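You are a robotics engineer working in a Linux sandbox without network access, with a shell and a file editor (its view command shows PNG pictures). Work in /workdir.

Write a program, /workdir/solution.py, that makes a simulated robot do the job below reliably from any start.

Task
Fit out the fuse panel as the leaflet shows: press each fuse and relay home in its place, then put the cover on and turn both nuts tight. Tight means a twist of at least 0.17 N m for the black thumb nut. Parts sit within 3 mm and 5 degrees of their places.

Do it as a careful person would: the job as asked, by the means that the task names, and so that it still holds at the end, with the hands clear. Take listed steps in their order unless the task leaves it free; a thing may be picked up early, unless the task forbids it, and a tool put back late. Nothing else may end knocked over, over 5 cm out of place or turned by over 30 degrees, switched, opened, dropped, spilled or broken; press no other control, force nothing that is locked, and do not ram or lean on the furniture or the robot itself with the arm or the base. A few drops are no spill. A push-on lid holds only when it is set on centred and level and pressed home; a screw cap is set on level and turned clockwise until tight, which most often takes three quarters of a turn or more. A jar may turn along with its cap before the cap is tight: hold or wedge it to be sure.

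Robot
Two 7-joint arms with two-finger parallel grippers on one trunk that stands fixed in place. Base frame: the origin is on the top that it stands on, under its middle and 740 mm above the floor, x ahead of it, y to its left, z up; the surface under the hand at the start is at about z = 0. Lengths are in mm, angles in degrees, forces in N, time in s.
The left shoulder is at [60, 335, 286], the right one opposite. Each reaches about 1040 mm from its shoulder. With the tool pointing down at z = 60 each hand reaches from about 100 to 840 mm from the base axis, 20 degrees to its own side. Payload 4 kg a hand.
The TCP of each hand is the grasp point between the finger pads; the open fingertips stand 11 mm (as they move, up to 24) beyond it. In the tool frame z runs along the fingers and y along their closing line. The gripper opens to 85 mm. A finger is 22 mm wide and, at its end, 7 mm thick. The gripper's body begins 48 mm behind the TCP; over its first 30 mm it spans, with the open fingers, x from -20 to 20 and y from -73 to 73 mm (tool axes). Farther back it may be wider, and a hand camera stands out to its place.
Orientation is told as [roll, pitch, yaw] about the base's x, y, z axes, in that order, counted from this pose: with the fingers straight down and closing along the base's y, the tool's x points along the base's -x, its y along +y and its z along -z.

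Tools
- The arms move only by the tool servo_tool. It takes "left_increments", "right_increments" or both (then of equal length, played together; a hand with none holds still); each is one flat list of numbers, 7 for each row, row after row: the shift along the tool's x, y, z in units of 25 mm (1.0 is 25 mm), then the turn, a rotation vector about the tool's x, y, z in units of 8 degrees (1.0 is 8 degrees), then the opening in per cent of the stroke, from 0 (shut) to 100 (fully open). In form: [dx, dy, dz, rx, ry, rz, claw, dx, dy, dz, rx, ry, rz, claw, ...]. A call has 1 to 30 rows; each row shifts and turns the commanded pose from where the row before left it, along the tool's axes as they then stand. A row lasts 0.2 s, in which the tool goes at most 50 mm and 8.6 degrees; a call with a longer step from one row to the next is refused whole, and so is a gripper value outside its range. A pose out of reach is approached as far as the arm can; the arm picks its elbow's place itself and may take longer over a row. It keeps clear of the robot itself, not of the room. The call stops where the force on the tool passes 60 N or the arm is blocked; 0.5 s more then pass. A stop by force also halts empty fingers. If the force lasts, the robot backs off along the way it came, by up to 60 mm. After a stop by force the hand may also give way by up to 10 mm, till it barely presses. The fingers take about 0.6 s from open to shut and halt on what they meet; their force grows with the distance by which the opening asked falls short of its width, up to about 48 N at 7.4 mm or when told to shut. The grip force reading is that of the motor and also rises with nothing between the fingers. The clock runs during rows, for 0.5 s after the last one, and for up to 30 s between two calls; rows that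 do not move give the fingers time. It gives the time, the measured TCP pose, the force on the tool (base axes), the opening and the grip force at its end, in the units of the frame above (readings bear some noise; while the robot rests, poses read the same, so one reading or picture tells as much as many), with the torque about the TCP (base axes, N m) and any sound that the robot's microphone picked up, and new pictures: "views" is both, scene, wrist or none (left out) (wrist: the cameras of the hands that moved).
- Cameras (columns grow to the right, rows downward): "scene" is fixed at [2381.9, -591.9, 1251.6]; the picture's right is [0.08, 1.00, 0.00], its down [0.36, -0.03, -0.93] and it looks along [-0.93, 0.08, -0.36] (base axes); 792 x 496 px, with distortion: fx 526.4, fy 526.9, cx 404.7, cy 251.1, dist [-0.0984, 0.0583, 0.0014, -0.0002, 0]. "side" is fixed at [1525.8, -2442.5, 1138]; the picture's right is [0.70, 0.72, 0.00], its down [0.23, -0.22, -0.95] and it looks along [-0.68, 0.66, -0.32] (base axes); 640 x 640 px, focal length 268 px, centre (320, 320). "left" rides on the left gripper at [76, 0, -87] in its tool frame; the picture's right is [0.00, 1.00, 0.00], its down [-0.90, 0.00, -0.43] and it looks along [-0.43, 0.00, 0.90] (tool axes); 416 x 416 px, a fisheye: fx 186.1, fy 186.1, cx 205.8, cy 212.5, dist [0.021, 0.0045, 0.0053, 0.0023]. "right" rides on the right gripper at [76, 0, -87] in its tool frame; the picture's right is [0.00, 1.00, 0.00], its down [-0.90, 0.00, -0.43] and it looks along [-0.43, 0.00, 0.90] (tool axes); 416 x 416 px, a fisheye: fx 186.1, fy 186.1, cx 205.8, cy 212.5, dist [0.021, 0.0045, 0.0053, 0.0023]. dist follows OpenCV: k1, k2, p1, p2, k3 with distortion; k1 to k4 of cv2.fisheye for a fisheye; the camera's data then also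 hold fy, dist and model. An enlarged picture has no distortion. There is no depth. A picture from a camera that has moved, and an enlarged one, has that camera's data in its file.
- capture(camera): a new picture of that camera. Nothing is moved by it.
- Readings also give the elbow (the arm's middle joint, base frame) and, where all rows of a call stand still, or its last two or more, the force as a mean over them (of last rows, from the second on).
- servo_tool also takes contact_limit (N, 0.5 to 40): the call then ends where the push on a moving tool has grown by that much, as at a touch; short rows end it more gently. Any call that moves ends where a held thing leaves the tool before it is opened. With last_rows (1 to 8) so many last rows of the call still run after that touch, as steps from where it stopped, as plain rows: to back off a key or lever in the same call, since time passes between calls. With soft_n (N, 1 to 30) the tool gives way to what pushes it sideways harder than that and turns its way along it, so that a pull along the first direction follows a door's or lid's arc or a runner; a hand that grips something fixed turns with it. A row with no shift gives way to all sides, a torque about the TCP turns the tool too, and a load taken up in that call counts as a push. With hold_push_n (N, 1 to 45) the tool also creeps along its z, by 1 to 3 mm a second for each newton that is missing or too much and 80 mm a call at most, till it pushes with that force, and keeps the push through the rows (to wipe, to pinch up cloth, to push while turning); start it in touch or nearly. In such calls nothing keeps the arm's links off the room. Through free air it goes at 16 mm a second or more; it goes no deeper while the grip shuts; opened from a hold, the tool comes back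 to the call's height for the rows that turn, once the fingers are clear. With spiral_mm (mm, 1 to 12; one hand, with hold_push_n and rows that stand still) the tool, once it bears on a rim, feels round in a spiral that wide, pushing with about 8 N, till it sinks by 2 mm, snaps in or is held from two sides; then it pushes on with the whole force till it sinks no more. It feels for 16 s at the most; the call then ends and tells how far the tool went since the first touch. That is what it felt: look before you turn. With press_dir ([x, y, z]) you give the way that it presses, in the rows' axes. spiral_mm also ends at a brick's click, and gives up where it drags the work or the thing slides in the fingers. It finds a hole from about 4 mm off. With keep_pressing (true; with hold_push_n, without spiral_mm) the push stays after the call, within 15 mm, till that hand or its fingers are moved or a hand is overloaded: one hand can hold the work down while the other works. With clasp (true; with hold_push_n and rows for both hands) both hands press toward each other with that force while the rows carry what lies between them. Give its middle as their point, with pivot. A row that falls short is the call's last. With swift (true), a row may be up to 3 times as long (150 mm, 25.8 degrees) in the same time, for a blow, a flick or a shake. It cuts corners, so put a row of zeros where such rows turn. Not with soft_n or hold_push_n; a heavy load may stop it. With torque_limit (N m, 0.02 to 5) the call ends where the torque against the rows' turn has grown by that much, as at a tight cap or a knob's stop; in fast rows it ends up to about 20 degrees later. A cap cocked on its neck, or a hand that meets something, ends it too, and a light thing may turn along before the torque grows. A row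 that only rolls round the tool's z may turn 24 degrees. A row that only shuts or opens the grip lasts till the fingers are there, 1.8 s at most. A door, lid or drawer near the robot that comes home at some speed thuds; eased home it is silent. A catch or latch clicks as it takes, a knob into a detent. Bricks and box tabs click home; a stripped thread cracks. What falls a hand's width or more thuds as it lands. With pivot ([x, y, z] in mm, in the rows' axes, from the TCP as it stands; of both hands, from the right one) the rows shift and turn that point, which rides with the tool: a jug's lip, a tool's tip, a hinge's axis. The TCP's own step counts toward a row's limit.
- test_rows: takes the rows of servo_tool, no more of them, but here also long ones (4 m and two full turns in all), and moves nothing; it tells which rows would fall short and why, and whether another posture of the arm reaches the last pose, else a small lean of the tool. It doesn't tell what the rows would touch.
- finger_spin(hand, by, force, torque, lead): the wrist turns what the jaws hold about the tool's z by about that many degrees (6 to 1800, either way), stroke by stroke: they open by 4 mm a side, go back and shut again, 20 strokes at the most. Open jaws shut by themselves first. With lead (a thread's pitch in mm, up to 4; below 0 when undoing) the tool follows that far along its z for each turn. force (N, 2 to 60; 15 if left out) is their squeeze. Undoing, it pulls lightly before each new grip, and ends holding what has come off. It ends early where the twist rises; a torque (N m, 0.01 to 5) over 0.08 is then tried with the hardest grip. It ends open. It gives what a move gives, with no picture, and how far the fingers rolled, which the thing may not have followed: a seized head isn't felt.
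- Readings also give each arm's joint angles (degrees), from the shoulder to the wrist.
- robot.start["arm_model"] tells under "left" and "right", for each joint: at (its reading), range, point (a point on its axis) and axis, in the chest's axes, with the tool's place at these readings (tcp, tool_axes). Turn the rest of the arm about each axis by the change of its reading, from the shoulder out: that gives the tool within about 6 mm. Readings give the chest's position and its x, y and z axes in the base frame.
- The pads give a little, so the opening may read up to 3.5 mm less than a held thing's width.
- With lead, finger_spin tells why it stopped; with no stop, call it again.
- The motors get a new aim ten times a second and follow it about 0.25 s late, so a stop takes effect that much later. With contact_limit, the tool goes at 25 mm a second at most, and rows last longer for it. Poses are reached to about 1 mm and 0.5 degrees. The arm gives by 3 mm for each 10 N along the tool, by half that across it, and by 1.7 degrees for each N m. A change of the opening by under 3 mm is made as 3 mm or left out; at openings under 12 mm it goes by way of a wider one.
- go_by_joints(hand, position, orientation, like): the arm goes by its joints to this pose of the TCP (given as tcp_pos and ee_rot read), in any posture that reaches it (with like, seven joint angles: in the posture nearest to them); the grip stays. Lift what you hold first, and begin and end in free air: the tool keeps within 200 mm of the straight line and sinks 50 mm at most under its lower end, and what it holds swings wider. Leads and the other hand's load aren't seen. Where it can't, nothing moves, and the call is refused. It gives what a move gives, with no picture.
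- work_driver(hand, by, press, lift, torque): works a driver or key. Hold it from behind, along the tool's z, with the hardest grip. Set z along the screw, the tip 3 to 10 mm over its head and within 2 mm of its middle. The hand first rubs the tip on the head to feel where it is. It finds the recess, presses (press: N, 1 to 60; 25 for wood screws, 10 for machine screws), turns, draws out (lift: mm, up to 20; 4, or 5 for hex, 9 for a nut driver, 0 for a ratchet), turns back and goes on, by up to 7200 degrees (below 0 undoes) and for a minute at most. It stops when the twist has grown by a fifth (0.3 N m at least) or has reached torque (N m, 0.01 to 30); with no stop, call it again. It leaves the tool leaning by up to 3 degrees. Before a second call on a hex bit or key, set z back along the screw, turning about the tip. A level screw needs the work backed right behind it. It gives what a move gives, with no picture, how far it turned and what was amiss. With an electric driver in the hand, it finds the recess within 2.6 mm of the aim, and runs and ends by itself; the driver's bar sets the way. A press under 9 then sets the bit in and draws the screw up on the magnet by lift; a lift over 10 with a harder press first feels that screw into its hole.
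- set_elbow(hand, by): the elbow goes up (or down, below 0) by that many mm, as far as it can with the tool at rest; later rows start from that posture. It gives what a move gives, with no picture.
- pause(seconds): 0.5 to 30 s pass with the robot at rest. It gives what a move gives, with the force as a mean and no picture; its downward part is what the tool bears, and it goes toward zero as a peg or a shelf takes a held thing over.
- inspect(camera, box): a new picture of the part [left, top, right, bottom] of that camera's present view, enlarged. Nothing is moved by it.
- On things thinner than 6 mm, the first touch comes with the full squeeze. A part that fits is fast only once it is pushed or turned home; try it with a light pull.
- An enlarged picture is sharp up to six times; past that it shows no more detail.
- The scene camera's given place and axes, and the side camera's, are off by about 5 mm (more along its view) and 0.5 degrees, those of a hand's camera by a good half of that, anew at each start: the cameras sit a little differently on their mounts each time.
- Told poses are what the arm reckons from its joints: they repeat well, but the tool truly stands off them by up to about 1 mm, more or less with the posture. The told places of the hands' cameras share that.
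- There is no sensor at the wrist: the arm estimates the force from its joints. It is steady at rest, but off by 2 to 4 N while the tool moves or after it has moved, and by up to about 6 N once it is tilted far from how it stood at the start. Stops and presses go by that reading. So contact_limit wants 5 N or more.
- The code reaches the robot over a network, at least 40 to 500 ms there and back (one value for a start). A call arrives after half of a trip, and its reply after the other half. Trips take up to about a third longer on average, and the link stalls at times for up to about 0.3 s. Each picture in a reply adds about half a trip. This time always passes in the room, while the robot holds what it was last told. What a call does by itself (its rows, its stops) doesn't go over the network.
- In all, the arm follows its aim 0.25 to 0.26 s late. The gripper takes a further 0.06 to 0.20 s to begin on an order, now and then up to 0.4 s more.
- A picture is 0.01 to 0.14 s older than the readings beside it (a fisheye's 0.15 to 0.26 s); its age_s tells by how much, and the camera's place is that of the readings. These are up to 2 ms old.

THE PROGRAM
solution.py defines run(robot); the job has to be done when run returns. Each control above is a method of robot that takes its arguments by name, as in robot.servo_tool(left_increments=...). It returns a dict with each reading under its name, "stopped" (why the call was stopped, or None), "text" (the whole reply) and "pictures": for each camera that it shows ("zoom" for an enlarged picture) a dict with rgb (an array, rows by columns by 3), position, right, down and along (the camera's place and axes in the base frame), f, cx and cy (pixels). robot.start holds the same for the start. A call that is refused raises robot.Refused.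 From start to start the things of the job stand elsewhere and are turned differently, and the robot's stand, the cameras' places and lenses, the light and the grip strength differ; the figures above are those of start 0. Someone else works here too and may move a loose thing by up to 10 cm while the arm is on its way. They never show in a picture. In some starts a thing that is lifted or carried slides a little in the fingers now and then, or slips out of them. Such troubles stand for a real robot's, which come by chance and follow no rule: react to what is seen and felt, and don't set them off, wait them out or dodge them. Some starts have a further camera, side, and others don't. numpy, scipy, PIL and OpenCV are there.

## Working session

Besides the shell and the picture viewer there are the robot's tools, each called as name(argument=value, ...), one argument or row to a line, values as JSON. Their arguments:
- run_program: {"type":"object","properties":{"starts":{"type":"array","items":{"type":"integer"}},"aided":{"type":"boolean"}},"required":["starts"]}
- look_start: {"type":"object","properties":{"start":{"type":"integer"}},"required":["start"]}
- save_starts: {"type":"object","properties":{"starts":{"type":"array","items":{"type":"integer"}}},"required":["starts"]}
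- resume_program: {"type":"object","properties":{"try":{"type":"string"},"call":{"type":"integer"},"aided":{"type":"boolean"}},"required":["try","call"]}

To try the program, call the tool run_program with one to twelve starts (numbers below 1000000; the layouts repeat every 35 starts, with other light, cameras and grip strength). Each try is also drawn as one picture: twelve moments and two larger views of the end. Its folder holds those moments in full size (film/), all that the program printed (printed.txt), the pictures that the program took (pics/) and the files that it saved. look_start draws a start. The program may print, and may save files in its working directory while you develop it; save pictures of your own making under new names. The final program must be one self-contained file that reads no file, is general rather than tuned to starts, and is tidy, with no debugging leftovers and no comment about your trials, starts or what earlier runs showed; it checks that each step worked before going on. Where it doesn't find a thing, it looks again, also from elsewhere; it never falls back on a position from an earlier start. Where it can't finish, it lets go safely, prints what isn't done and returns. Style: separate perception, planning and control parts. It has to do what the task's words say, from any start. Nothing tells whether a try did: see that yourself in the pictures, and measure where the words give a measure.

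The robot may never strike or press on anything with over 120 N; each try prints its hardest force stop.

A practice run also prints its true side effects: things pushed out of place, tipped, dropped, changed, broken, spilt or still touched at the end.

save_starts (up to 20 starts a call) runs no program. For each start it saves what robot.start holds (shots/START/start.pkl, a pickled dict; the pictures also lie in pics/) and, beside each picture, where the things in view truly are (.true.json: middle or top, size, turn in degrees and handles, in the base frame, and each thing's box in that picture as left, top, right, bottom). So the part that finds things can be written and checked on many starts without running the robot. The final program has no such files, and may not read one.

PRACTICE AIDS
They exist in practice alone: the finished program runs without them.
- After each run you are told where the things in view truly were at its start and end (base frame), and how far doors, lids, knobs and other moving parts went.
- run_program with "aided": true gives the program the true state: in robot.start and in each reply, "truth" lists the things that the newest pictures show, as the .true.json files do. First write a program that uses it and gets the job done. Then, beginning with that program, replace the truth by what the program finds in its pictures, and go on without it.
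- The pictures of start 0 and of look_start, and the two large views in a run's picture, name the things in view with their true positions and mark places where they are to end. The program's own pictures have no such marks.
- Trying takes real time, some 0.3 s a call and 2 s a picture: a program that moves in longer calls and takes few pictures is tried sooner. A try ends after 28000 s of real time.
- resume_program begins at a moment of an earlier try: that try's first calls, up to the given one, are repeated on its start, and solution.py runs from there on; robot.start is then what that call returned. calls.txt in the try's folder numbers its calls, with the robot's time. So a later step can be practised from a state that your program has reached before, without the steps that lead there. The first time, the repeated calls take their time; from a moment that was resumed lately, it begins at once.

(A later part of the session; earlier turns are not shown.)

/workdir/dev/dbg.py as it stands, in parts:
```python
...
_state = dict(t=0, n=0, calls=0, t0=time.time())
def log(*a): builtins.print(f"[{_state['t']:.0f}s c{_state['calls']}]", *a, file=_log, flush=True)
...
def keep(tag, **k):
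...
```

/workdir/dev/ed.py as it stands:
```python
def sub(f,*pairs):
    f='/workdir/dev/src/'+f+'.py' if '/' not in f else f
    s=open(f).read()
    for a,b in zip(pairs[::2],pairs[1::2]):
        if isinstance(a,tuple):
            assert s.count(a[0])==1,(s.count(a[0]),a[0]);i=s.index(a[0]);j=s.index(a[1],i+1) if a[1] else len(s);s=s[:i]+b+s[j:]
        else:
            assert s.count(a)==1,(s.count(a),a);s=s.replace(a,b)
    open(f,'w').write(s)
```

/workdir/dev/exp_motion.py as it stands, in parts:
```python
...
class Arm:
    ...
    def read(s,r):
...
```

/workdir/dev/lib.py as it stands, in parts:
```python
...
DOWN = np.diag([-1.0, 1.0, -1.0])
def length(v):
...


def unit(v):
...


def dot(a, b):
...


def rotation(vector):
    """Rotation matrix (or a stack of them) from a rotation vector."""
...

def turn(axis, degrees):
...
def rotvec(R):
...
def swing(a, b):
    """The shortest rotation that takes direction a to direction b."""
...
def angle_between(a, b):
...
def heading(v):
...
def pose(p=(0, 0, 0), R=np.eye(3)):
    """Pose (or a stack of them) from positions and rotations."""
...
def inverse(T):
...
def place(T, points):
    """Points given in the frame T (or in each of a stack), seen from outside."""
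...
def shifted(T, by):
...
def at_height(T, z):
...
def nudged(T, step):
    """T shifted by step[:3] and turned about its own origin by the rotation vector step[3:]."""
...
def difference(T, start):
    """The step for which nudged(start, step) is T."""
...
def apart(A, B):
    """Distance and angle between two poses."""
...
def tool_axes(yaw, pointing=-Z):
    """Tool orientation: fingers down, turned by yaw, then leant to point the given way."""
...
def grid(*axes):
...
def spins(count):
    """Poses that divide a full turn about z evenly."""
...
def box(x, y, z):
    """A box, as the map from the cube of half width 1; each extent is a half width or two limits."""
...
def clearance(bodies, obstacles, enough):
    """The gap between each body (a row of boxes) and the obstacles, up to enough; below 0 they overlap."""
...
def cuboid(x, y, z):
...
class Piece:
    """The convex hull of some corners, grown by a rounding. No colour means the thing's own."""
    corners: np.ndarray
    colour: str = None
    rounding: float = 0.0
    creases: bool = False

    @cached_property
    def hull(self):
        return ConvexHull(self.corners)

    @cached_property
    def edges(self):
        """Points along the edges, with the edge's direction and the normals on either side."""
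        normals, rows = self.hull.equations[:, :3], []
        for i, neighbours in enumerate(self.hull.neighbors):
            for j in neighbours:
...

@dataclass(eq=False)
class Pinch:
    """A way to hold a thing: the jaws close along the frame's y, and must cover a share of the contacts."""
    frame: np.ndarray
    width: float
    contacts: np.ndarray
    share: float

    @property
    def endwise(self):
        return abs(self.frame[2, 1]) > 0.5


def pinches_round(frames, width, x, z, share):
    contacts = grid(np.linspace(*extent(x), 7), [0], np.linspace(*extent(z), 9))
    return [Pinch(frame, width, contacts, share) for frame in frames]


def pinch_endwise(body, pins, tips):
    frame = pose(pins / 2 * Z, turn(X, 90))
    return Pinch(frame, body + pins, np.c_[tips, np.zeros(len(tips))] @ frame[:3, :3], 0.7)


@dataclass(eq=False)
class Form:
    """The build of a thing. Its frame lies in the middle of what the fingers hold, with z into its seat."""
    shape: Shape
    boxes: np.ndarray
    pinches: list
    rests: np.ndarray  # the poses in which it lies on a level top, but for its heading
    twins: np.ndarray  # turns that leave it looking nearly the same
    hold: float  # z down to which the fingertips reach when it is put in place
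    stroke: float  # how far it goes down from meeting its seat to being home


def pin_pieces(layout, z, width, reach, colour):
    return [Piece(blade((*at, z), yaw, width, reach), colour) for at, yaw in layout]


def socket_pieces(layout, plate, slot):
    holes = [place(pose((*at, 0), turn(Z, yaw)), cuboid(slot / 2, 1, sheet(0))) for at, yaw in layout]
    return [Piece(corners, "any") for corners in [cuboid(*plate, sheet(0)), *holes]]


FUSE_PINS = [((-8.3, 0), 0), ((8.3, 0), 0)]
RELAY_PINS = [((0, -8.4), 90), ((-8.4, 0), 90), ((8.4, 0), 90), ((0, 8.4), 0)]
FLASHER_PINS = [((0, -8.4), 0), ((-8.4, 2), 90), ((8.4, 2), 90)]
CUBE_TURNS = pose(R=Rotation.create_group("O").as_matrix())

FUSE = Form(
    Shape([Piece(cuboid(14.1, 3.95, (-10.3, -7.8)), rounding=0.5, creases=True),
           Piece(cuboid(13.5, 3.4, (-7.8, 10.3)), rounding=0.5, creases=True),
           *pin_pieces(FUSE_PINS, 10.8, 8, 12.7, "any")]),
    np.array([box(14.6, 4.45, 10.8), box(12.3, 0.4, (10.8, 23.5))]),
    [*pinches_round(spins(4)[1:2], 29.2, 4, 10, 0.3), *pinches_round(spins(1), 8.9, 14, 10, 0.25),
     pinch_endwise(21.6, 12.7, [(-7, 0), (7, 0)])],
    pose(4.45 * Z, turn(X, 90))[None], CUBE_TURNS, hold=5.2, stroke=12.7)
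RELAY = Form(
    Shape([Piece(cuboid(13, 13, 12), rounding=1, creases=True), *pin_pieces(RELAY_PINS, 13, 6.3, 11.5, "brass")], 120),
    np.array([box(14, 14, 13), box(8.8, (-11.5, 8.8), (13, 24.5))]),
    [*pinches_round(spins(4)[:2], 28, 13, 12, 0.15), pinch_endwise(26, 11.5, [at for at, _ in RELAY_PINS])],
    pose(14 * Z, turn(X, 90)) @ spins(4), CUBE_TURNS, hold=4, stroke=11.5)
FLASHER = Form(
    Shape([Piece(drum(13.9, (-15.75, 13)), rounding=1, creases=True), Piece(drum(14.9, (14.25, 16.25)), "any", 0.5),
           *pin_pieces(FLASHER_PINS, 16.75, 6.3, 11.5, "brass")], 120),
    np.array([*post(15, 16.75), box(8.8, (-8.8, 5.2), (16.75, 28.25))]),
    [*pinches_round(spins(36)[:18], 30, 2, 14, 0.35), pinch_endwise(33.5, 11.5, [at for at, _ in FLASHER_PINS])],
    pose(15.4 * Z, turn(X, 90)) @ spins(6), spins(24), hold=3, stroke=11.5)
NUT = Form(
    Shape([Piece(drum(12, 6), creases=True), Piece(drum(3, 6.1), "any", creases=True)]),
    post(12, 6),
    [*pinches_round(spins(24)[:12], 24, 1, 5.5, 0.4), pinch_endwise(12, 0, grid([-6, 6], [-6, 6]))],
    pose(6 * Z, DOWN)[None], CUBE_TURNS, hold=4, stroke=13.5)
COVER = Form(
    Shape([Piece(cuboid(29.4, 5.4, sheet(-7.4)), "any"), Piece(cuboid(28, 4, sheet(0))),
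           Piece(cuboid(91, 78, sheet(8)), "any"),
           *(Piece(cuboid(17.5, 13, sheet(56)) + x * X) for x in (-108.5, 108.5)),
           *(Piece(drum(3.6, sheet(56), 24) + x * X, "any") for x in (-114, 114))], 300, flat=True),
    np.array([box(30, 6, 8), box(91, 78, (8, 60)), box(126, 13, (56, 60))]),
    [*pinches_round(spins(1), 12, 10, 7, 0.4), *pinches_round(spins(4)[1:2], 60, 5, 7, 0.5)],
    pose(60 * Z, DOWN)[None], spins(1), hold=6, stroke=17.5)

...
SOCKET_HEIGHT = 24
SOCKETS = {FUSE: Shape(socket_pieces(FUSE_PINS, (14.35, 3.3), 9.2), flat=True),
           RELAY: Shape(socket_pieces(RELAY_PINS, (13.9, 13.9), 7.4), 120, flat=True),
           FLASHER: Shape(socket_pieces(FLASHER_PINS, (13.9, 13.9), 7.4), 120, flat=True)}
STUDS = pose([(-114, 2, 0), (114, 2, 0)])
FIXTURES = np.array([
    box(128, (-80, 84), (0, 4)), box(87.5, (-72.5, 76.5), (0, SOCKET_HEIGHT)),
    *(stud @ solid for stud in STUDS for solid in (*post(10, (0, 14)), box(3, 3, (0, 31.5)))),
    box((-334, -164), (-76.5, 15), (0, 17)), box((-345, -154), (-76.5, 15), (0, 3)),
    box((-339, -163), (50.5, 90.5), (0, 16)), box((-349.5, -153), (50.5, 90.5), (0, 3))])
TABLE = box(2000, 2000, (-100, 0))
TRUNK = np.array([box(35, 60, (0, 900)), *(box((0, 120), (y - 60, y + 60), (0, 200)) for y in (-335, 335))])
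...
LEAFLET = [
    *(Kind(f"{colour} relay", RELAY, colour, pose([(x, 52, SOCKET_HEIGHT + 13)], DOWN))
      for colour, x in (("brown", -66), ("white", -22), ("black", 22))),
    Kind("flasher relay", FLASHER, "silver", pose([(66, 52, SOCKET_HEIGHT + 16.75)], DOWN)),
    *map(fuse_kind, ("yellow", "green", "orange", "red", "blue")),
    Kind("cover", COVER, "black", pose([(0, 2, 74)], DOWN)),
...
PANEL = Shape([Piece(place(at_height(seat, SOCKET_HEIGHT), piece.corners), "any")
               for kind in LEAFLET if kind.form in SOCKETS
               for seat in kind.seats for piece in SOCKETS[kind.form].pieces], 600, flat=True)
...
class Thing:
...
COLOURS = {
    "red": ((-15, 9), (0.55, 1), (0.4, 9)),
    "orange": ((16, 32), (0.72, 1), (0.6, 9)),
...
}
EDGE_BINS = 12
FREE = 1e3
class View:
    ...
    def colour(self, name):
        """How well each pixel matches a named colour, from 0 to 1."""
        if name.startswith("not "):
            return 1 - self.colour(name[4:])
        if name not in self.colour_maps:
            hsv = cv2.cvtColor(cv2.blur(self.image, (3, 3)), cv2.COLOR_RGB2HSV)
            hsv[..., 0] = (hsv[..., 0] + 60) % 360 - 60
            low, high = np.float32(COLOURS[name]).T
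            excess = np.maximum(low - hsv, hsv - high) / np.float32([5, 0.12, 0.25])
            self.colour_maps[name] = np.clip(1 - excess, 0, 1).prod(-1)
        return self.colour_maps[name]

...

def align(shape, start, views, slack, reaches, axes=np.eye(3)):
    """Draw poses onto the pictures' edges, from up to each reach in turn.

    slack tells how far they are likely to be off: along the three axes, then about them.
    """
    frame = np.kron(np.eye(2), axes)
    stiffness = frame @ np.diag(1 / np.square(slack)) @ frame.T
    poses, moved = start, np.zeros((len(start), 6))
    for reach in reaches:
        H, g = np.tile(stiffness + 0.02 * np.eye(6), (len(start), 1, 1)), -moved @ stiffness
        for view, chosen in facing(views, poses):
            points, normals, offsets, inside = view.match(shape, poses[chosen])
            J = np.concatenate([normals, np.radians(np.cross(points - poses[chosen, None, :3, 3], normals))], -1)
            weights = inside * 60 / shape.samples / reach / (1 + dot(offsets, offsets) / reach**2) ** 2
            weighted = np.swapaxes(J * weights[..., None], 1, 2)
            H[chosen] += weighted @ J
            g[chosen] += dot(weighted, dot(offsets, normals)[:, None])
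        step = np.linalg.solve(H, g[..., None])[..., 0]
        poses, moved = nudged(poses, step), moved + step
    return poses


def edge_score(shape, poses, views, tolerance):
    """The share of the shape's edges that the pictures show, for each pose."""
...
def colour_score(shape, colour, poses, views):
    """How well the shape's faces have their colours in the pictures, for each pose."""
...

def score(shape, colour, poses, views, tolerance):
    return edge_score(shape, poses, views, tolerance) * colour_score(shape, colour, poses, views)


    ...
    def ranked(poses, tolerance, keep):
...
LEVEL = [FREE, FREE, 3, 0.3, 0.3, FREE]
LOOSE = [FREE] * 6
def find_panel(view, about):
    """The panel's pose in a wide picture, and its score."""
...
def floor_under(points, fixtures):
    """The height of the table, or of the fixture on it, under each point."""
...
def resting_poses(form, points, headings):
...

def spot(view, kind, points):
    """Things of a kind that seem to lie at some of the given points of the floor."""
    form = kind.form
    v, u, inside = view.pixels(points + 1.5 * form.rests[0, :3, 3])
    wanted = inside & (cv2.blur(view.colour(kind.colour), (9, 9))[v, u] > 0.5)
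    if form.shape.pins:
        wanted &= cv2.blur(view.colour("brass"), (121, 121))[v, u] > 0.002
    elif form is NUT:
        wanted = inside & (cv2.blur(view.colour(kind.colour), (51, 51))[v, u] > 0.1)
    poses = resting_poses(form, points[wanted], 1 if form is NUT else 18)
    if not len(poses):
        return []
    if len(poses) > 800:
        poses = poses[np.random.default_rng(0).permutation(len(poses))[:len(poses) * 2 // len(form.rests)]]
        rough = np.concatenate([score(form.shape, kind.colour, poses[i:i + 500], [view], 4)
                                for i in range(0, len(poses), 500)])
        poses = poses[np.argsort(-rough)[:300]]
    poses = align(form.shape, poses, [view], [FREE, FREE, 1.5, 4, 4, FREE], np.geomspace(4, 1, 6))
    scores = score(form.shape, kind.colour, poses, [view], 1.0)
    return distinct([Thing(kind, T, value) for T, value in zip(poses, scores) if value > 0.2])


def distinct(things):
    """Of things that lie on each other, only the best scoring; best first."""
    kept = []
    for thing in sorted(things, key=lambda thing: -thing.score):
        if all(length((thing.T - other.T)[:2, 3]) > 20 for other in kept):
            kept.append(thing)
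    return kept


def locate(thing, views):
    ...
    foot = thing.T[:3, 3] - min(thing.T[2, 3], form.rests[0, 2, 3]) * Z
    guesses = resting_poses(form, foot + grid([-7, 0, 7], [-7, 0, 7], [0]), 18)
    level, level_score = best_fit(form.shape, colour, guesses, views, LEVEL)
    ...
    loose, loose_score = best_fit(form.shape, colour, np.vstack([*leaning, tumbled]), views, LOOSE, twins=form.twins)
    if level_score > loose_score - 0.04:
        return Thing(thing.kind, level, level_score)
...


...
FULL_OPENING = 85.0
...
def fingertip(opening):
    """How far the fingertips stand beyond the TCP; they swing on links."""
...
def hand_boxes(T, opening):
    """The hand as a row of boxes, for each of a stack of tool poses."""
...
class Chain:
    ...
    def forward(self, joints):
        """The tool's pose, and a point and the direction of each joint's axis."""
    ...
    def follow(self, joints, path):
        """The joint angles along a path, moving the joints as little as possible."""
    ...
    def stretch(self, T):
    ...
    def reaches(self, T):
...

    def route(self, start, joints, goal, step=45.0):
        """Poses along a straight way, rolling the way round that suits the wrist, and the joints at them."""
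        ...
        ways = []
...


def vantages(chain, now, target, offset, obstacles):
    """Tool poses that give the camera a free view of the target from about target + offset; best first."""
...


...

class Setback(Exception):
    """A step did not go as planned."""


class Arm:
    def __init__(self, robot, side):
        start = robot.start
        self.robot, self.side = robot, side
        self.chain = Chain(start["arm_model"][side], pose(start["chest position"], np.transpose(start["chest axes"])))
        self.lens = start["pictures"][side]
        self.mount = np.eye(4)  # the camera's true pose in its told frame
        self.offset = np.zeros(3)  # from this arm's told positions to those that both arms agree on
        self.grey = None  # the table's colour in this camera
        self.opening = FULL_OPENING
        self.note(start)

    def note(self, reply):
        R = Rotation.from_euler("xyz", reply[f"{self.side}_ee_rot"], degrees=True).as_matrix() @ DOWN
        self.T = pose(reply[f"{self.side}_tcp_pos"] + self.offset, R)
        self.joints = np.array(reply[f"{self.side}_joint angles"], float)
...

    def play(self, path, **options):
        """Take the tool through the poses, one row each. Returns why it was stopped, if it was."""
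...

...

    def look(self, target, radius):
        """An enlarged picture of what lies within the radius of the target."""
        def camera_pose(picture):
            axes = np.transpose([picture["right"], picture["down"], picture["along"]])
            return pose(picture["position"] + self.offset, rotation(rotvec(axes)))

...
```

```bash
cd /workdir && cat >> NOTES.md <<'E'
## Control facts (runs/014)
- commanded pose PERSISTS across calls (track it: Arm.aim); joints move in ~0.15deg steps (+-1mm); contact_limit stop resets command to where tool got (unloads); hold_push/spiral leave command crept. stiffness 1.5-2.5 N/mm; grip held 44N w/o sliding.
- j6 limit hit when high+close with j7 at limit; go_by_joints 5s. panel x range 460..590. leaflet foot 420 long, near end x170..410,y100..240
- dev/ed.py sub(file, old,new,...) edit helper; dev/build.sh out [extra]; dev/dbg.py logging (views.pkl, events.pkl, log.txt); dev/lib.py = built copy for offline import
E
python - <<'E'
import sys;sys.path.insert(0,'dev')
from ed import sub
sub('c_see',('    "red": ((-15','EDGE_BINS = 12'),'''    "red": ((-15, 8), (0.65, 1), (0.4, 9)),
    "orange": ((17, 40), (0.75, 1), (0.6, 9)),
    "brown": ((12, 24), (0.45, 0.68), (0.35, 1.4)),
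    "brass": ((38, 44), (0.55, 1), (0.25, 9)),
    "yellow": ((46, 64), (0.65, 1), (0.6, 9)),
    "green": ((115, 160), (0.55, 1), (0.3, 9)),
    "blue": ((205, 235), (0.6, 1), (0.4, 9)),
    "white": ((-60, 300), (0, 0.12), (1.1, 9)),
    "black": ((-60, 300), (0, 0.2), (0, 0.6)),
    "silver": ((-60, 300), (0, 0.2), (0.5, 9)),
}
''',"np.float32([5, 0.12, 0.25])","np.float32([4, 0.28, 0.25])",
("def align(","    for reach in reaches"),'''def align(shape, start, views, slack, reaches, axes=np.eye(3), moved=0.0):
    """Draw poses onto the pictures' edges, from up to each reach in turn.

    slack tells how far they are likely to be off: along the three axes, then about them.
    Returns the poses, and how unlikely each has become.
    """
    frame = np.kron(np.eye(2), axes)
    stiffness = frame @ np.diag(1 / np.square(slack)) @ frame.T
    moved = np.broadcast_to(moved, (len(start), 6)) @ frame.T
    poses = nudged(start, moved)
''',"moved + step\n    return poses\n","moved + step\n    return poses, dot(moved @ stiffness, moved)\n",
("def score(","LEVEL = "),'''def ranked(shape, colour, poses, views, tolerance, keep):
    """The best of the poses and their scores, from 0 to 1; best first."""
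    scores = np.concatenate([edge_score(shape, some, views, tolerance) * colour_score(shape, colour, some, views)
                             for some in np.array_split(poses, len(poses) // 500 + 1)])
    order = np.argsort(-scores)[:keep]
    return poses[order], scores[order]


def best_fit(shape, colour, guesses, views, slack, twins=spins(1), reach=4.0, tolerance=0.6):
    """The pose that explains the pictures best, worked out from rough guesses, and its score."""
    poses, _ = ranked(shape, colour, guesses, views, reach, 24000 // shape.samples)
    poses, _ = align(shape, poses, views, slack, np.geomspace(reach, tolerance, 8))
    random = np.random.default_rng(0)
    for _ in range(2):
        poses, _ = ranked(shape, colour, poses, views, tolerance, 4)
        steps = random.normal(size=(12, len(poses), 6)) * np.minimum(np.divide(slack, 3), [1, 1, 1, 3, 3, 3])
        poses = np.vstack([*nudged(poses, steps), *(poses[:, None] @ twins)])
        poses, _ = align(shape, poses, views, slack, np.geomspace(3, 0.7, 7) * tolerance)
    poses, scores = ranked(shape, colour, poses, views, tolerance, 1)
    return poses[0], scores[0]


def refine(shape, colour, T, views, slack, axes=np.eye(3), twins=spins(1)):
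    """A pose that is known to about the slack, corrected from the pictures, and its score."""
    count = 120 + 12 * len(twins)
    trials = np.random.default_rng(0).normal(size=(count, 6)) * slack * np.linspace(0, 1.5, count)[:, None]
    poses, oddness = align(shape, np.resize(T @ twins, (count, 4, 4)), views, slack, np.geomspace(2, 0.3, 9), axes, trials)
    scores = edge_score(shape, poses, views, 0.5) * colour_score(shape, colour, poses, views)
    best = np.argmax(scores - 0.004 * oddness)
    return poses[best], scores[best]


''',
("def spot(","def distinct"),'''def spot(view, kind, points):
    """Things of a kind that seem to lie at some of the given points of the floor."""
    form = kind.form
    points = points[view.share(kind.colour, points + 1.3 * form.rests[0, :3, 3], 20) > (0.12 if form is NUT else 0.25)]
    poses = resting_poses(form, points, 1 if form is NUT else 18)
    if form.shape.pins:
        poses = poses[view.share("brass", place(poses, form.boxes[-1, :3, 3]), 10) > 0.08]
    if not len(poses):
        return []
    poses, _ = ranked(form.shape, kind.colour, poses, [view], 4, 400)
    poses, _ = align(form.shape, poses, [view], [FREE, FREE, 1.5, 6, 6, FREE], np.geomspace(4, 1, 7))
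    poses, scores = ranked(form.shape, kind.colour, poses, [view], 1, 400)
    return distinct([Thing(kind, T, score) for T, score in zip(poses, scores) if score > 0.1])


def spot_cover(view, kind, points):
    """The cover, if it seems to stand at one of the given points of the table."""
    points = points[view.share(kind.colour, points + COVER.rests[0, :3, 3], 10) > 0.3]
    if not len(points):
        return []
    guesses = resting_poses(COVER, points[::len(points) // 150 + 1], 61)[::2]
    return [Thing(kind, *best_fit(COVER.shape, kind.colour, guesses, [view], LEVEL, reach=10, tolerance=1.5))]


''',
"    @cached_property\n    def edges",'''    def share(self, colour, points, size):
        """How much of a patch of the given size round each point has the colour."""
        if not len(points):
            return np.zeros(0)
        pixels = int(size * self.f / length(points.mean(0) - self.T[:3, 3])) + 1
        v, u, inside = self.pixels(points)
        return inside * cv2.blur(self.colour(colour), (pixels, pixels))[v, u]

    @cached_property
    def edges''',
("    guesses = resting_poses(form, foot","    if level_score >"),'''    around = foot + grid([-8, 0, 8], [-8, 0, 8], [0])
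    if form is COVER:
        return Thing(thing.kind, *best_fit(form.shape, colour, resting_poses(form, around, 90), views, LEVEL, reach=8,
                                           tolerance=1))
    level, level_score = best_fit(form.shape, colour, resting_poses(form, around, 18), views, LEVEL)
    cloud = foot + grid(np.arange(-21, 22, 3), np.arange(-21, 22, 3), np.arange(3, 34, 3))
    likely = np.min([view.share(colour, cloud, 20) for view in views], 0) - length(cloud - thing.T[:3, 3]) / 150
    tumbled = pose(np.resize(cloud[np.argsort(-likely)[:30]], (3000, 3)), Rotation.random(3000, 0).as_matrix())
    leans = np.random.default_rng(0).normal(size=(500, 2, 6)) * [3, 3, 4, 20, 20, 20]
    guesses = np.vstack([*nudged(np.array([level, thing.T]), leans), tumbled])
    loose, loose_score = best_fit(form.shape, colour, guesses, views, LOOSE, form.twins)
''')
sub('b_models','''    stroke: float  # how far it goes down from meeting its seat to being home
''','''    stroke: float  # how far it goes down from meeting its seat to being home
    ways: int = 1  # in how many headings it fits its seat

    @cached_property
    def radius(self):
        return length(place(self.boxes, cuboid(1, 1, 1))).max()
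''',"hold=5.2, stroke=12.7)","hold=5.2, stroke=12.7, ways=2)","hold=4, stroke=13.5)","hold=4, stroke=13.5, ways=24)","hold=6, stroke=17.5)","hold=6, stroke=17.5, ways=2)")
sub('d_plan',("    def route(","def vantages"),'''    def route(self, start, joints, goal):
        """Poses along a straight way, rolling the way round that suits the wrist, and the joints at them."""
        lean = rotvec(swing(start[:3, 2], goal[:3, 2]))
        roll = rotvec((rotation(lean) @ start[:3, :3]).T @ goal[:3, :3])[2]
        shift = (goal - start)[:3, 3]
        ways = []
        for roll in (roll, roll - 360 * np.sign(roll)):
            count = int(max(length(shift) / 45, np.hypot(roll, length(lean)) / 8.3)) + 1
            share = np.arange(1, count + 1) / count
            path = pose(start[:3, 3] + np.outer(share, shift), turn(lean, share) @ start[:3, :3] @ turn(Z, share * roll))
            ways.append((path, self.follow(joints, path)))
            if abs(ways[-1][1][-1, 6]) < self.high[6] - 3 or count < 4:
                break
        return min(ways, key=lambda way: abs(way[1][-1, 6]))

    def links(self, joints):
        """Boxes round the upper arm and the forearm."""
        points = self.forward(joints)[1]
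        return np.array([pose(a, swing(Z, b - a)) @ box(55, 55, (-30, length(b - a) + 30))
                         for a, b in (points[[1, 3]], points[[3, 5]])])


@dataclass
class Scene:
    """What is known of the table."""
    panel: np.ndarray = None
    leaflet: np.ndarray = None
    sighted: list = field(default_factory=list)  # loose things, false sightings among them; best first
    seated: list = field(default_factory=list)

    def wanted(self, kind):
        return len(kind.seats) - sum(thing.kind is kind for thing in self.seated)

    def loose(self, kind):
        return [thing for thing in self.sighted if thing.kind is kind][:self.wanted(kind)]

    def replace(self, old, new=None):
        self.sighted = distinct([thing for thing in (*self.sighted, new) if thing not in (old, None)])

    def fixed(self):
        """Boxes round all that stays where it is; the table comes first."""
        boxes = [TABLE[None], TRUNK, *(thing.boxes for thing in self.seated)]
        if self.panel is not None:
            boxes.append(self.panel @ FIXTURES)
        if self.leaflet is not None:
            boxes.append(self.leaflet @ EASEL)
        return np.vstack(boxes)

    def obstacles(self, without=None):
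        return np.vstack([self.fixed(), *(thing.boxes for kind in LEAFLET for thing in self.loose(kind)
                                          if thing is not without)])

    def floor(self):
        """Points of the table, and of the low fixtures on it, where a loose thing may lie."""
        points = grid(np.arange(0, 1100, 6), np.arange(-440, 400, 6), [0])
        points[:, 2] = floor_under(points, np.vstack([self.panel @ FIXTURES, TRUNK]))
        if self.leaflet is not None:
            x, y, _ = place(inverse(self.leaflet), points).T
            points = points[(y < -10) | (x < -10 - y / 2) | (x > 430 + y / 2)]
        return points[points[:, 2] < 10]


def find_way(chain, start, joints, goal, opening, load, obstacles):
    """Poses between which the tool can go straight to reach the goal, or None. load: boxes that ride with it."""
    def raised(T, z):
        return [at_height(T, z)] * int(T[2, 3] < z - 5)

    hub = pose((420, 0.3 * chain.shoulder[1], 300), tool_axes(90 * np.sign(chain.shoulder[1])))
    ways = [raised(start, z) + raised(goal, z) for z in (0, 100, 160, 240, 345)]
    for way in ways + [raised(start, z) + [hub] + raised(goal, z) for z in (0, 160)]:
        path, track = np.array([start]), np.array([joints])
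        for T in [*way, goal]:
            poses, angles = chain.route(path[-1], track[-1], T)
            path, track = np.vstack([path, poses]), np.vstack([track, angles])
        path, track = path[1:], track[1:]
        if chain.stretch(path).max() > 730 or (track > chain.high + 3).any() or (track < chain.low - 3).any():
            continue
        bodies = np.concatenate([hand_boxes(path, opening), path[:, None] @ load, [*map(chain.links, track)]], 1)
        if abs(track[-1, 6]) < chain.high[6] - 2 and clearance(bodies, obstacles, 8).min() >= 8:
            return [*way, goal]
    return None


''')
sub('b_models',"TABLE = box(","EASEL = np.array([pose(R=turn(X, -18)) @ box((-5, 430), (0, 150), (0, 300))])\nTABLE = box(")
open('dev/src/d_plan.py','a').write('''@dataclass(eq=False)
class Hold:
    """A thing between the jaws: its kind, its pose in the tool's frame, and the opening that it leaves."""
    kind: Kind
    T: np.ndarray
    width: float

    @property
    def upright(self):
        """Whether it can go into its seat as it is held."""
        return self.T[..., 2, 2] > (0.95 if self.kind.form in SOCKETS else 0.99)

    @property
    def passable(self):
        """Whether its head is free for the other hand."""
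        return (np.abs(self.T[..., 0, 2]) > 0.82) & (self.kind.form in SOCKETS)


def grasps(thing, chains, obstacles, detour):
    """Ways to pick the thing up, best first: the arm's number, the tool's pose, the opening and the hold.

    detour(number, hold) is the cost of getting from such a hold to the thing's seat.
    """
    flip, lean, skew = grid([-1, 1], np.arange(-60, 61, 15), range(7)).T
    skew = np.array([0 * Z, 15 * Z, -15 * Z, 30 * Z, -30 * Z, 12 * X, -12 * X])[skew.astype(int)]
    offsets = grid(np.arange(-9, 10, 3), [-1.5, 0, 1.5], [-9, -6, -4, -2, 0, 1, 2, 2.7, 3.4, 4.8, 6.5, 9], [7, 3.5, 2])
    tips, margin = offsets[:, :3], offsets[:, 3]
    corners = place(thing.boxes, cuboid(1, 1, 1)).reshape(-1, 3)
    attitudes, costs = [], []
    for pinch in thing.kind.form.pinches:
        frame = thing.T @ pinch.frame
        middle, across = frame[:3, 3], frame[:3, 1]
        if abs(across[2]) > 0.75:
            continue
        z = turn(across, lean) @ unit(across[2] * across - Z)
        y = np.outer(flip, across)
        for square, twist in zip(np.stack([np.cross(y, z), y, z], -1), skew):
            R = square @ rotation(twist)
            u, _, w = (pinch.contacts @ frame[:3, :3].T @ square).T
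            covered = np.mean(np.clip((tips[:, 2:] - w) / 3, 0, 1) * np.clip((12 - np.abs(u - tips[:, :1])) / 3, 0, 1), 1)
            span = max(pinch.width, 2 * np.abs((corners - middle) @ R[:, 1]).max() * twist.any())
            hold = Hold(thing.kind, inverse(pose(middle, square)) @ thing.T, pinch.width)
            cost = (np.where(covered > pinch.share, 10 * (1 - covered), np.inf) + np.abs(tips) @ [0.2, 0.3, 0.1]
                    + (angle_between(R[:, 2], -Z) / 20) ** 2 + length(twist) / 5 + (7 - margin) / 7)
            for number, chain in enumerate(chains):
                if chain.reaches(pose(middle - 15 * R[:, 2], R)):
                    attitudes.append((number, pose(middle, R), span, hold))
                    costs.append(np.where(span + 2 * margin <= FULL_OPENING, cost + detour(number, hold), np.inf))
    if not attitudes:
        return
    numbers, frames, spans, holds = zip(*attitudes)
    frames, spans, widths = np.array(frames), np.array(spans), np.array([hold.width for hold in holds])
    costs = np.ravel(costs)
    order = np.argsort(costs)[:min(np.isfinite(costs).sum(), 60000)]
    near = obstacles[clearance(obstacles[:, None], pose(thing.T[:3, 3])[None], 350) < 350]
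    waiting, given = [], set()
    for first in range(0, len(order), 600):
        batch = order[first:first + 600]
        i, j = np.divmod(batch, len(offsets))
        T = frames[i] @ pose(tips[j] - np.outer(fingertip(widths[i]), Z))
        opening = spans[i] + 2 * margin[j]
        free = np.flatnonzero(clearance(hand_boxes(T, widths[i]), near, 0.7) >= 0.7)
        room = clearance(hand_boxes(shifted(T[free], 2 * Z), opening[free]), np.vstack([near, thing.boxes]), 3)
        waiting += [(costs[batch[k]] + 1.5 * (3 - gap) ** 2, i[k], j[k], T[k], opening[k])
                    for k, gap in zip(free, room) if gap > 0.2]
        waiting.sort(key=lambda option: option[0], reverse=True)
        while waiting and (waiting[-1][0] <= costs[batch[-1]] or batch[-1] == order[-1]):
            _, i, j, T, opening = waiting.pop()
            if i not in given:
                given.add(i)
                held = shifted(holds[i].T, fingertip(widths[i]) * Z - tips[j] * (X + Z))
                yield numbers[i], T, opening, Hold(thing.kind, held, widths[i])


def set_downs(hold, now, chain, chains, obstacles):
    """Tool poses that lay the held thing on a free spot of the table; best first."""
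    form = hold.kind.form
    if form in (NUT, COVER):
        downs = np.array([Z, -Z])
    else:
        downs = spins(36 if form is FLASHER else 4)[:, :3, 0]
    down = downs[np.argmax(downs @ hold.T[2, :3])]
    lying = spins(12) @ pose(R=turn(X, 180) @ swing(down + 1e-6, Z))
    height = -place(lying[0] @ form.boxes, cuboid(1, 1, 1))[..., 2].min()
    spots = grid(np.arange(240, 760, 40), np.arange(-320, 160, 20), [height])
    poses = shifted(lying, spots[:, None]).reshape(-1, 4, 4)
    tools = poses @ inverse(hold.T)
    above = pose(poses[:, :3, 3] + 80 * Z, DOWN)
    cost = (length(tools[:, :3, 3] - now[:3, 3]) + angle_between(tools[:, :3, 0], now[:3, 0]) / 2
            + sum(10 * np.maximum(other.stretch(above) - 640, 0) for other in chains))
    usable = chain.reaches(tools) & (clearance(poses[:, None] @ form.boxes, obstacles[1:], 28) >= 28)
    tools = tools[usable][np.argsort(cost[usable])][:400]
    return tools[clearance(hand_boxes(tools, min(hold.width + 12, FULL_OPENING)), obstacles[1:], 8) >= 8]


def handovers(hold, side, stations):
    """Ways to pass a part on: the giver's pose, the taker's pose and the taker's hold. side: the giver's, in y."""
    form = hold.kind.form
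    across = unit(np.cross(Z, hold.T[1, :3]))
    pinch = max(form.pinches, key=lambda pinch: abs(pinch.frame[:3, 1] @ across))
    if form is not FLASHER:
        across = pinch.frame[:3, 1]
    aims = [unit(side * Y - Z), unit(-side * Y - Z)]
    R = Rotation.align_vectors(aims, [hold.T[:3, 2], Z])[0].as_matrix()
    for station in stations:
        giver = pose(station - R @ hold.T[:3, 3], R)
        for y in (across, -across):
            grip = pose((form.hold - fingertip(pinch.width)) * Z, np.c_[np.cross(y, Z), y, Z])
            yield giver, giver @ hold.T @ grip, Hold(hold.kind, inverse(grip), pinch.width)


def seatings(hold, seat, obstacles):
    """The headings of a seat at which the fingers have room to let go; most room first."""
    seats = seat @ spins(hold.kind.form.ways)
    room = clearance(hand_boxes(shifted(seats @ inverse(hold.T), 4 * Z), hold.width + 4), obstacles, 4)
    room -= np.abs((seats @ inverse(hold.T))[:, 0, 1]) * (hold.kind.form is NUT)
    return seats[np.argsort(-room)[:np.sum(room > 0.5)]]


''')
sub('e_arm',"self.offset = np.zeros(3)  # from this arm's told positions to those that both arms agree on","self.base = np.eye(4)  # takes this arm's told poses to those that both arms agree on",
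"        self.opening = FULL_OPENING\n        self.note(start)\n",'''        self.opening = FULL_OPENING
        self.hold = None
        self.note(start)
        self.aim = self.T  # the commanded pose, from which rows count
''',
"        self.robot, self.side = robot, side\n","        self.robot, self.side = robot, side\n        self.sign = 1 if side == \"left\" else -1\n",
'pose(reply[f"{self.side}_tcp_pos"] + self.offset, R)','self.base @ pose(reply[f"{self.side}_tcp_pos"], R)',
'pose(picture["position"] + self.offset, rotation(rotvec(axes)))','self.base @ pose(picture["position"], rotation(rotvec(axes)))',
("    def play(","    def look("),'''    @property
    def boxes(self):
        return np.vstack([hand_boxes(self.T[None], self.width)[0], self.chain.links(self.joints)])

    def play(self, path, **options):
        """Take the tool through the poses, one row each. Returns why it was stopped, if it was."""
        for first in range(0, len(path), 30):
            poses = np.array([self.aim, *path[first:first + 30]])
            steps = inverse(poses[:-1]) @ poses[1:]
            rows = np.c_[steps[:, :3, 3] / 25, rotvec(steps[:, :3, :3]) / 8,
                         np.full(len(steps), 100 * self.opening / FULL_OPENING)]
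            self.note(self.robot.servo_tool(**{f"{self.side}_increments": rows.ravel().round(5).tolist()}, **options))
            self.aim = self.T if self.stopped else poses[-1]
            if self.hold and self.width < self.hold.width - 5:
                raise Setback(f"the {self.hold.kind.name} slipped from the {self.side} hand")
            if self.stopped:
                break
        return self.stopped

    def move(self, *goals, rest=0):
        """Go straight from pose to pose through free air, and stand still at the last for some rows."""
        for goals in (goals, goals[-1:]):
            path, track = [self.aim], [self.joints]
            for goal in goals:
                poses, track = self.chain.route(path[-1], track[-1], goal)
                path += list(poses)
            if self.play(path[1:] + [goal] * rest):
                raise Setback(f"the {self.side} arm was {self.stopped}")
            distance, angle = apart(self.T, goal)
            if distance < 3 and angle < 1.5:
                self.aim = nudged(self.aim, 0.2 * difference(self.T, self.aim))
                return
            self.aim = self.T
        raise Setback(f"the {self.side} arm fell short by {distance:.0f} mm and {angle:.0f} degrees")

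    def settle(self, goal, point, tolerance=0.45):
        """Bring a point of the tool over its place at the goal; the joints move in steps, so it may take some goes."""
        self.move(goal)
        random = np.random.default_rng(0)
        for attempt in range(6):
            error = (place(goal, point) - place(self.T, point)) * (X + Y)
            if length(error) < tolerance * (1 + attempt / 6):
                break
            self.play([shifted(self.aim, 0.6 * error + random.uniform(-0.3, 0.3) * Z)])

    def feel(self, shift, force, step=2.0):
        """Shift the tool until it is pushed back with the force. Returns whether it was."""
        count = int(length(shift) / step) + 1
        return bool(self.play(shifted(self.aim, np.outer(np.arange(1, count + 1) / count, shift)), contact_limit=force))

    def feel_round(self, width, force):
        """Feel for a hole in a spiral, bearing down, and press into it."""
        self.play([self.aim] * 3, hold_push_n=force, spiral_mm=width, press_dir=(-self.T[2, :3]).tolist())
        self.aim = shifted(self.T, -Z * max(self.force[2], 0) / STIFFNESS)

    def open(self, opening):
        self.hold, self.opening = None, min(float(opening), FULL_OPENING)
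        self.play([self.aim])

    def shut(self, hold):
        """Shut the jaws on a thing and check that it is between them."""
        self.open(0)
        if abs(self.width - hold.width + 0.5) > 3:
            raise Setback(f"the {self.side} jaws shut to {self.width:.1f} mm on the {hold.kind.name}")
        self.hold = hold

''',"class Setback(","STIFFNESS = 2.0  # about so many N for each mm that the tool is held back\n\n\nclass Setback(")
s=open('dev/src/e_arm.py').read().replace("=\n\n\nSTIFF","=\n\nSTIFF");open('dev/src/e_arm.py','w').write(s)
E
cat > dev/src/f_job.py <<'E'
# ======================================================================================
# Control: the steps of the job
# ======================================================================================

SURE = 0.4  # the score from which a sighting is believed
HOVER = 60.0


class Job:
    def __init__(self, robot):
        self.arms = self.right, self.left = Arm(robot, "right"), Arm(robot, "left")
        self.scene = Scene()
        self.surveys = 0

    def other(self, arm):
        return self.left if arm is self.right else self.right

    # ---- Getting about

    def way(self, arm, goal, hold=None):
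        hold = hold or arm.hold
        load = hold.T @ hold.kind.form.boxes if hold else np.zeros((0, 4, 4))
        opening = hold.width if hold else max(arm.opening, arm.width)
        return find_way(arm.chain, arm.T, arm.joints, goal, opening, load, self.scene.obstacles())

    def travel(self, arm, goals, rest=0):
        """Go to the first of the goals to which there is a free way. Returns its number."""
        for number, goal in enumerate(goals[:12]):
            if way := self.way(arm, goal):
                arm.move(*way, rest=rest)
                return number
        raise Setback(f"no free way for the {arm.side} arm")

    def park(self, arm):
        """Take the arm out of the other's way, into a posture from which it reaches well."""
        home = pose((380, 370 * arm.sign, 345), tool_axes(90 * arm.sign))
        if apart(arm.T, home)[0] > 20:
            arm.move(*(self.way(arm, home) or [shifted(arm.T, HOVER * Z), home]))

    def use(self, arm):
        self.park(self.other(arm))
        return arm

    # ---- Looking

    def watcher(self, point, swap=False):
        """The arm whose camera is to look at a point: the one on that side, unless it is dazzled."""
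        arm = self.left if (point[1] > self.scene.panel[1, 3] + 10) != swap else self.right
        return self.use(min(self.arms, key=lambda arm: arm.grey.max()) if arm.grey.max() > 235 else arm)

    def go_to_see(self, arm, target, offset):
        self.travel(arm, vantages(arm.chain, arm.T, target, np.array(offset), self.scene.obstacles()), rest=2)

    def calibrate(self, arm):
        """Find the panel, and from it where this arm's camera sits on its mount."""
        self.use(arm)
        for about in np.array([(530, -60, 0), (640, -60, 0), (420, -60, 0), (530, 50, 0), (530, -170, 0)], float):
            self.go_to_see(arm, about, (-50, 60 * arm.sign, 320))
            panel, score = find_panel(arm.look(about, 210), about)
            if score < 0.3:
                continue
            panel, views = at_height(panel, 0), []
            inward = unit((arm.chain.shoulder - panel[:3, 3]) * (X + Y))
            for yaw, height, back in ((0, 190, 20), (0, 100, 0), (90, 120, 60), (180, 110, 90), (270, 120, 60)):
                spots = panel[:3, 3] + height * Z + np.outer([back, back + 30], inward)
                self.travel(arm, pose(spots, tool_axes(yaw * arm.sign)), rest=2)
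                views.append(arm.look(panel[:3, 3] + SOCKET_HEIGHT * Z, 88))
            mount, panel, misfit = calibrate(views, panel)
            if misfit < 0.6:
                if self.scene.panel is None:
                    self.scene.panel = panel
                arm.mount, arm.base = mount, self.scene.panel @ inverse(panel)
                arm.T, arm.aim = arm.base @ arm.T, arm.base @ arm.aim
                return
        raise Setback("the fuse panel is not to be seen")

    def find_leaflet(self):
        for swap in (False, True):
            middle = np.array([500, self.scene.panel[1, 3] + 230, 0])
            arm = self.watcher(middle, swap)
            self.go_to_see(arm, middle, (0, -190, 330))
            self.scene.leaflet = find_leaflet([arm.look(middle + x * X, 150) for x in (-220, 0, 200)], self.scene.panel)
            if self.scene.leaflet is not None:
                return

    def survey(self):
        """Look the whole table over for the things that are still wanted, each time from elsewhere."""
        scene, sighted = self.scene, []
        floor, kinds = scene.floor(), [kind for kind in LEAFLET if scene.wanted(kind)]
        aside = 70 * min(self.surveys, 1) * turn(Z, 135 * self.surveys) @ X
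        self.surveys += 1
        for y, rows in ((70, (20, 160, 300)), (-190, (-110, -250, -380))):
            arm = self.watcher((0, y, 0))
            for x, columns in ((190, (90, 230)), (440, (370, 510)), (720, (650, 790, 930))):
                self.go_to_see(arm, np.array([x, y, 0]), aside + 300 * Z)
                for tile in grid(columns, rows, [10]):
                    view = arm.look(tile, 100)
                    points = floor[view.pixels(floor)[2]]
                    sighted += [thing for kind in kinds if kind.form is not COVER for thing in spot(view, kind, points)]
            for kind in kinds:
                if kind.form is COVER:
                    sighted += spot_cover(arm.look(np.array([860, y, 30]), 280), kind, floor[floor[:, 2] == 0])
        studs = (scene.panel @ STUDS)[:, :2, 3]
        scene.sighted = distinct([thing for thing in sighted
                                  if thing.kind.form is not NUT or length(thing.T[:2, 3] - studs).min() > 15])

    def examine(self, thing, swap=False):
        """Look at a sighted thing closely, from three sides."""
        target, radius = thing.T[:3, 3], thing.kind.form.radius + 18
        arm, views = self.watcher(target, swap), []
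        arm.opening = FULL_OPENING
        for side in spins(3)[:, :3, 0]:
            self.go_to_see(arm, target, (125 + 0.7 * radius) * (Z - 0.45 * side))
            views.append(arm.look(target, radius))
        return locate(thing, views)

    def find(self, kind, passed_over):
        """A loose thing of the kind, measured closely; those passed over come last."""
        for _ in range(4):
            sighted = [thing for thing in self.scene.sighted if thing.kind is kind][:self.scene.wanted(kind) + 1]
            sighted.sort(key=lambda thing: sum(length((thing.T - T)[:3, 3]) < 20 for T in passed_over)
                         + 9 * (thing.score < SURE))
            for thing in sighted:
                seen = self.examine(thing)
                self.scene.replace(thing, seen if seen.score > SURE else None)
                if seen.score > SURE:
                    return seen
            self.survey()
        raise Setback(f"no {kind.name} is to be seen")

    def check_hold(self, arm, slack, twins=spins(1)):
        """Measure how the thing sits between the jaws."""
        kind, T = arm.hold.kind, arm.T @ arm.hold.T
        view = arm.look(T[:3, 3], kind.form.radius + 6)
        seen, score = refine(kind.form.shape, kind.colour, T, [view], slack, arm.T[:3, :3], twins)
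        if score > 0.2:
            arm.hold.T = inverse(arm.T) @ seen

    # ---- Handling

    def pick(self, thing, seat):
        def detour(number, hold):
            arm, above = self.arms[number], pose(seat[:3, 3] + (HOVER + 20) * Z, DOWN)
            direct = (hold.upright and arm.chain.reaches(above)
                      or hold.passable and self.other(arm).chain.reaches(above))
            return 8 * (not direct) + np.clip(arm.sign * (self.scene.panel[1, 3] + 10 - thing.T[1, 3]) / 50, 0, 3)

        form = thing.kind.form
        options = grasps(thing, [arm.chain for arm in self.arms], self.scene.obstacles(thing), detour)
        for number, T, opening, hold in itertools.islice(options, 30):
            arm = self.arms[number]
            arm.opening = opening
            if self.way(arm, T @ pose(-HOVER * Z)):
                break
        else:
            raise Setback(f"the fingers have no room round the {thing.kind.name}")
        self.travel(self.use(arm), [T @ pose(-HOVER * Z)], rest=2)
        view = arm.look(thing.T[:3, 3], form.radius + 10)
        seen, score = refine(form.shape, thing.kind.colour, thing.T, [view], [1.5, 1.5, 0.1, 0.1, 0.1, 0.5])
        if score < 0.15 and arm.grey.max() < 235:
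            raise Setback(f"the {thing.kind.name} is no longer where it was")
        T = shifted(T, (seen - thing.T)[:3, 3])
        depth = fingertip(opening) - place(hold.T @ form.boxes[0], cuboid(1, 1, 1))[:, 2].min() + 4
        arm.settle(T @ pose(-depth * Z), fingertip(opening) * Z, tolerance=(opening - hold.width) / 10)
        if arm.feel(depth * T[:3, 2], 8, step=4) and apart(arm.T, T)[0] > 3.5:
            raise Setback(f"the fingers met something beside the {thing.kind.name}")
        hold.T = shifted(hold.T, (inverse(arm.T) @ T)[:3, 3] * (X + Z))
        arm.shut(hold)
        arm.move(shifted(arm.aim, 30 * (Z - T[:3, 2])))
        self.scene.replace(thing)

    def set_down(self, arm):
        """Lay the held thing on a free spot, from where it can be taken in a better way."""
        hold = arm.hold
        chains = [other.chain for other in self.arms] if hold.kind.form in SOCKETS else [self.right.chain]
        spots = set_downs(hold, arm.T, arm.chain, chains, self.scene.obstacles())
        T = spots[self.travel(arm, shifted(spots, 40 * Z))]
        arm.move(shifted(T, 8 * Z))
        arm.feel(-16 * Z, 6)
        self.scene.replace(None, Thing(hold.kind, arm.T @ hold.T))
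        arm.open(hold.width + 12)
        arm.move(arm.aim @ pose(-HOVER * Z))

    def hand_over(self, giver, seat):
        """Pass the held part to the other hand, which takes it by its head."""
        taker, form = self.other(giver), giver.hold.kind.form
        obstacles = self.scene.obstacles()
        stations = grid([400, 470], [self.scene.panel[1, 3] - 130], [90, 140])
        for giving, taking, hold in handovers(giver.hold, giver.sign, stations):
            taker.opening = hold.width + 16
            hovers = shifted(seatings(hold, seat, obstacles), HOVER * Z) @ inverse(hold.T)
            if (self.way(giver, giving) and self.way(taker, taking @ pose(-150 * Z))
                    and any(self.way(taker, T) for T in hovers)):
                break
        else:
            return self.set_down(giver)
        self.travel(giver, [giving], rest=2)
        before = giver.hold.T
        self.check_hold(giver, [2, 0.2, 1.5, 5 if form is FLASHER else 0.5, 4, 1],
                        spins({FUSE: 1, RELAY: 4, FLASHER: 24}[form]))
        roll = pose(R=swing(before[:3, 2], giver.hold.T[:3, 2]) @ before[:3, :3])
        taking = giver.T @ shifted(roll, giver.hold.T[:3, 3]) @ inverse(hold.T)
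        self.travel(taker, [taking @ pose(-150 * Z)])
        taker.move(taking @ pose(-26 * Z))
        if taker.feel(26 * taking[:3, 2], 9, step=4) and apart(taker.T, taking)[0] > 4:
            raise Setback("the hands met at the hand-over")
        hold.T = inverse(taker.T) @ giver.T @ giver.hold.T
        hold.T[1, 3] = 0
        taker.shut(hold)
        giver.open(giver.hold.width + 12)
        giver.move(giver.aim @ pose(-45 * Z), rest=2)
        giver.look(place(taker.T, hold.T[:3, 3]), 36)
        giver.move(giver.aim @ pose(-90 * Z))
        self.park(giver)

    def fetch(self, kind, seat, passed_over):
        """Get a thing of the kind into a hand that can take it to the seat. Returns that arm."""
        for _ in range(4):
            thing = self.find(kind, passed_over)
            passed_over.append(thing.T)
            self.pick(thing, seat)
            arm = self.right if self.right.hold else self.left
            above = pose(seat[:3, 3] + (HOVER + 20) * Z, DOWN)
            if arm.hold.upright and arm.chain.reaches(above):
                return arm
            if arm.hold.passable and self.other(arm).chain.reaches(above):
                self.hand_over(arm, seat)
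                if self.other(arm).hold:
                    return self.other(arm)
            else:
                self.set_down(arm)
        raise Setback(f"no good hold on the {kind.name}")

    def bring(self, arm, seat):
        """Hold the thing over its seat. Returns the seat in the heading that was reached."""
        seats = seatings(arm.hold, seat, self.scene.fixed())
        return seats[self.travel(arm, shifted(seats, HOVER * Z) @ inverse(arm.hold.T), rest=2)]

    def plug_in(self, arm, seat):
        """Press the held fuse or relay home."""
        def proud():
            return (arm.T @ hold.T - seat)[2, 3]

        hold, form = arm.hold, arm.hold.kind.form
        seat = self.bring(arm, seat)
        mouth = at_height(seat, SOCKET_HEIGHT)
        seen, score = refine(SOCKETS[form], None, mouth, [arm.look(mouth[:3, 3], 30)], [1.5, 1.5, 0.05, 0.05, 0.05, 0.1])
        if score > SURE:
            seat = shifted(seat, (seen - mouth)[:3, 3])
        self.check_hold(arm, [1.5, 0.3, 1.5, 0.5, 2, 0.5])
        arm.settle(shifted(seat, (form.stroke + 3) * Z) @ inverse(hold.T), place(hold.T, 24 * Z))
        arm.feel(-(form.stroke + 10) * Z, 10)
        if proud() > form.stroke - 2.5:
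            arm.feel_round(4, 12)
        if proud() > form.stroke - 2.5:
            raise Setback(f"the {hold.kind.name} did not find its socket")
        arm.feel(-45 * Z, 40, step=2.5)
        if proud() > 2.5:
            raise Setback(f"the {hold.kind.name} did not go home")
        arm.open(hold.width + 5)
        arm.move(shifted(arm.T, HOVER * Z), rest=2)
        arm.look(seat[:3, 3], 36)

    def recover(self):
        """Get both hands free and clear after a setback."""
        for arm in self.arms:
            if arm.hold and arm.width < arm.hold.width - 5:
                arm.hold = None
        for arm in sorted(self.arms, key=lambda arm: arm.hold is not None):
            if arm.T[2, 3] < 200:
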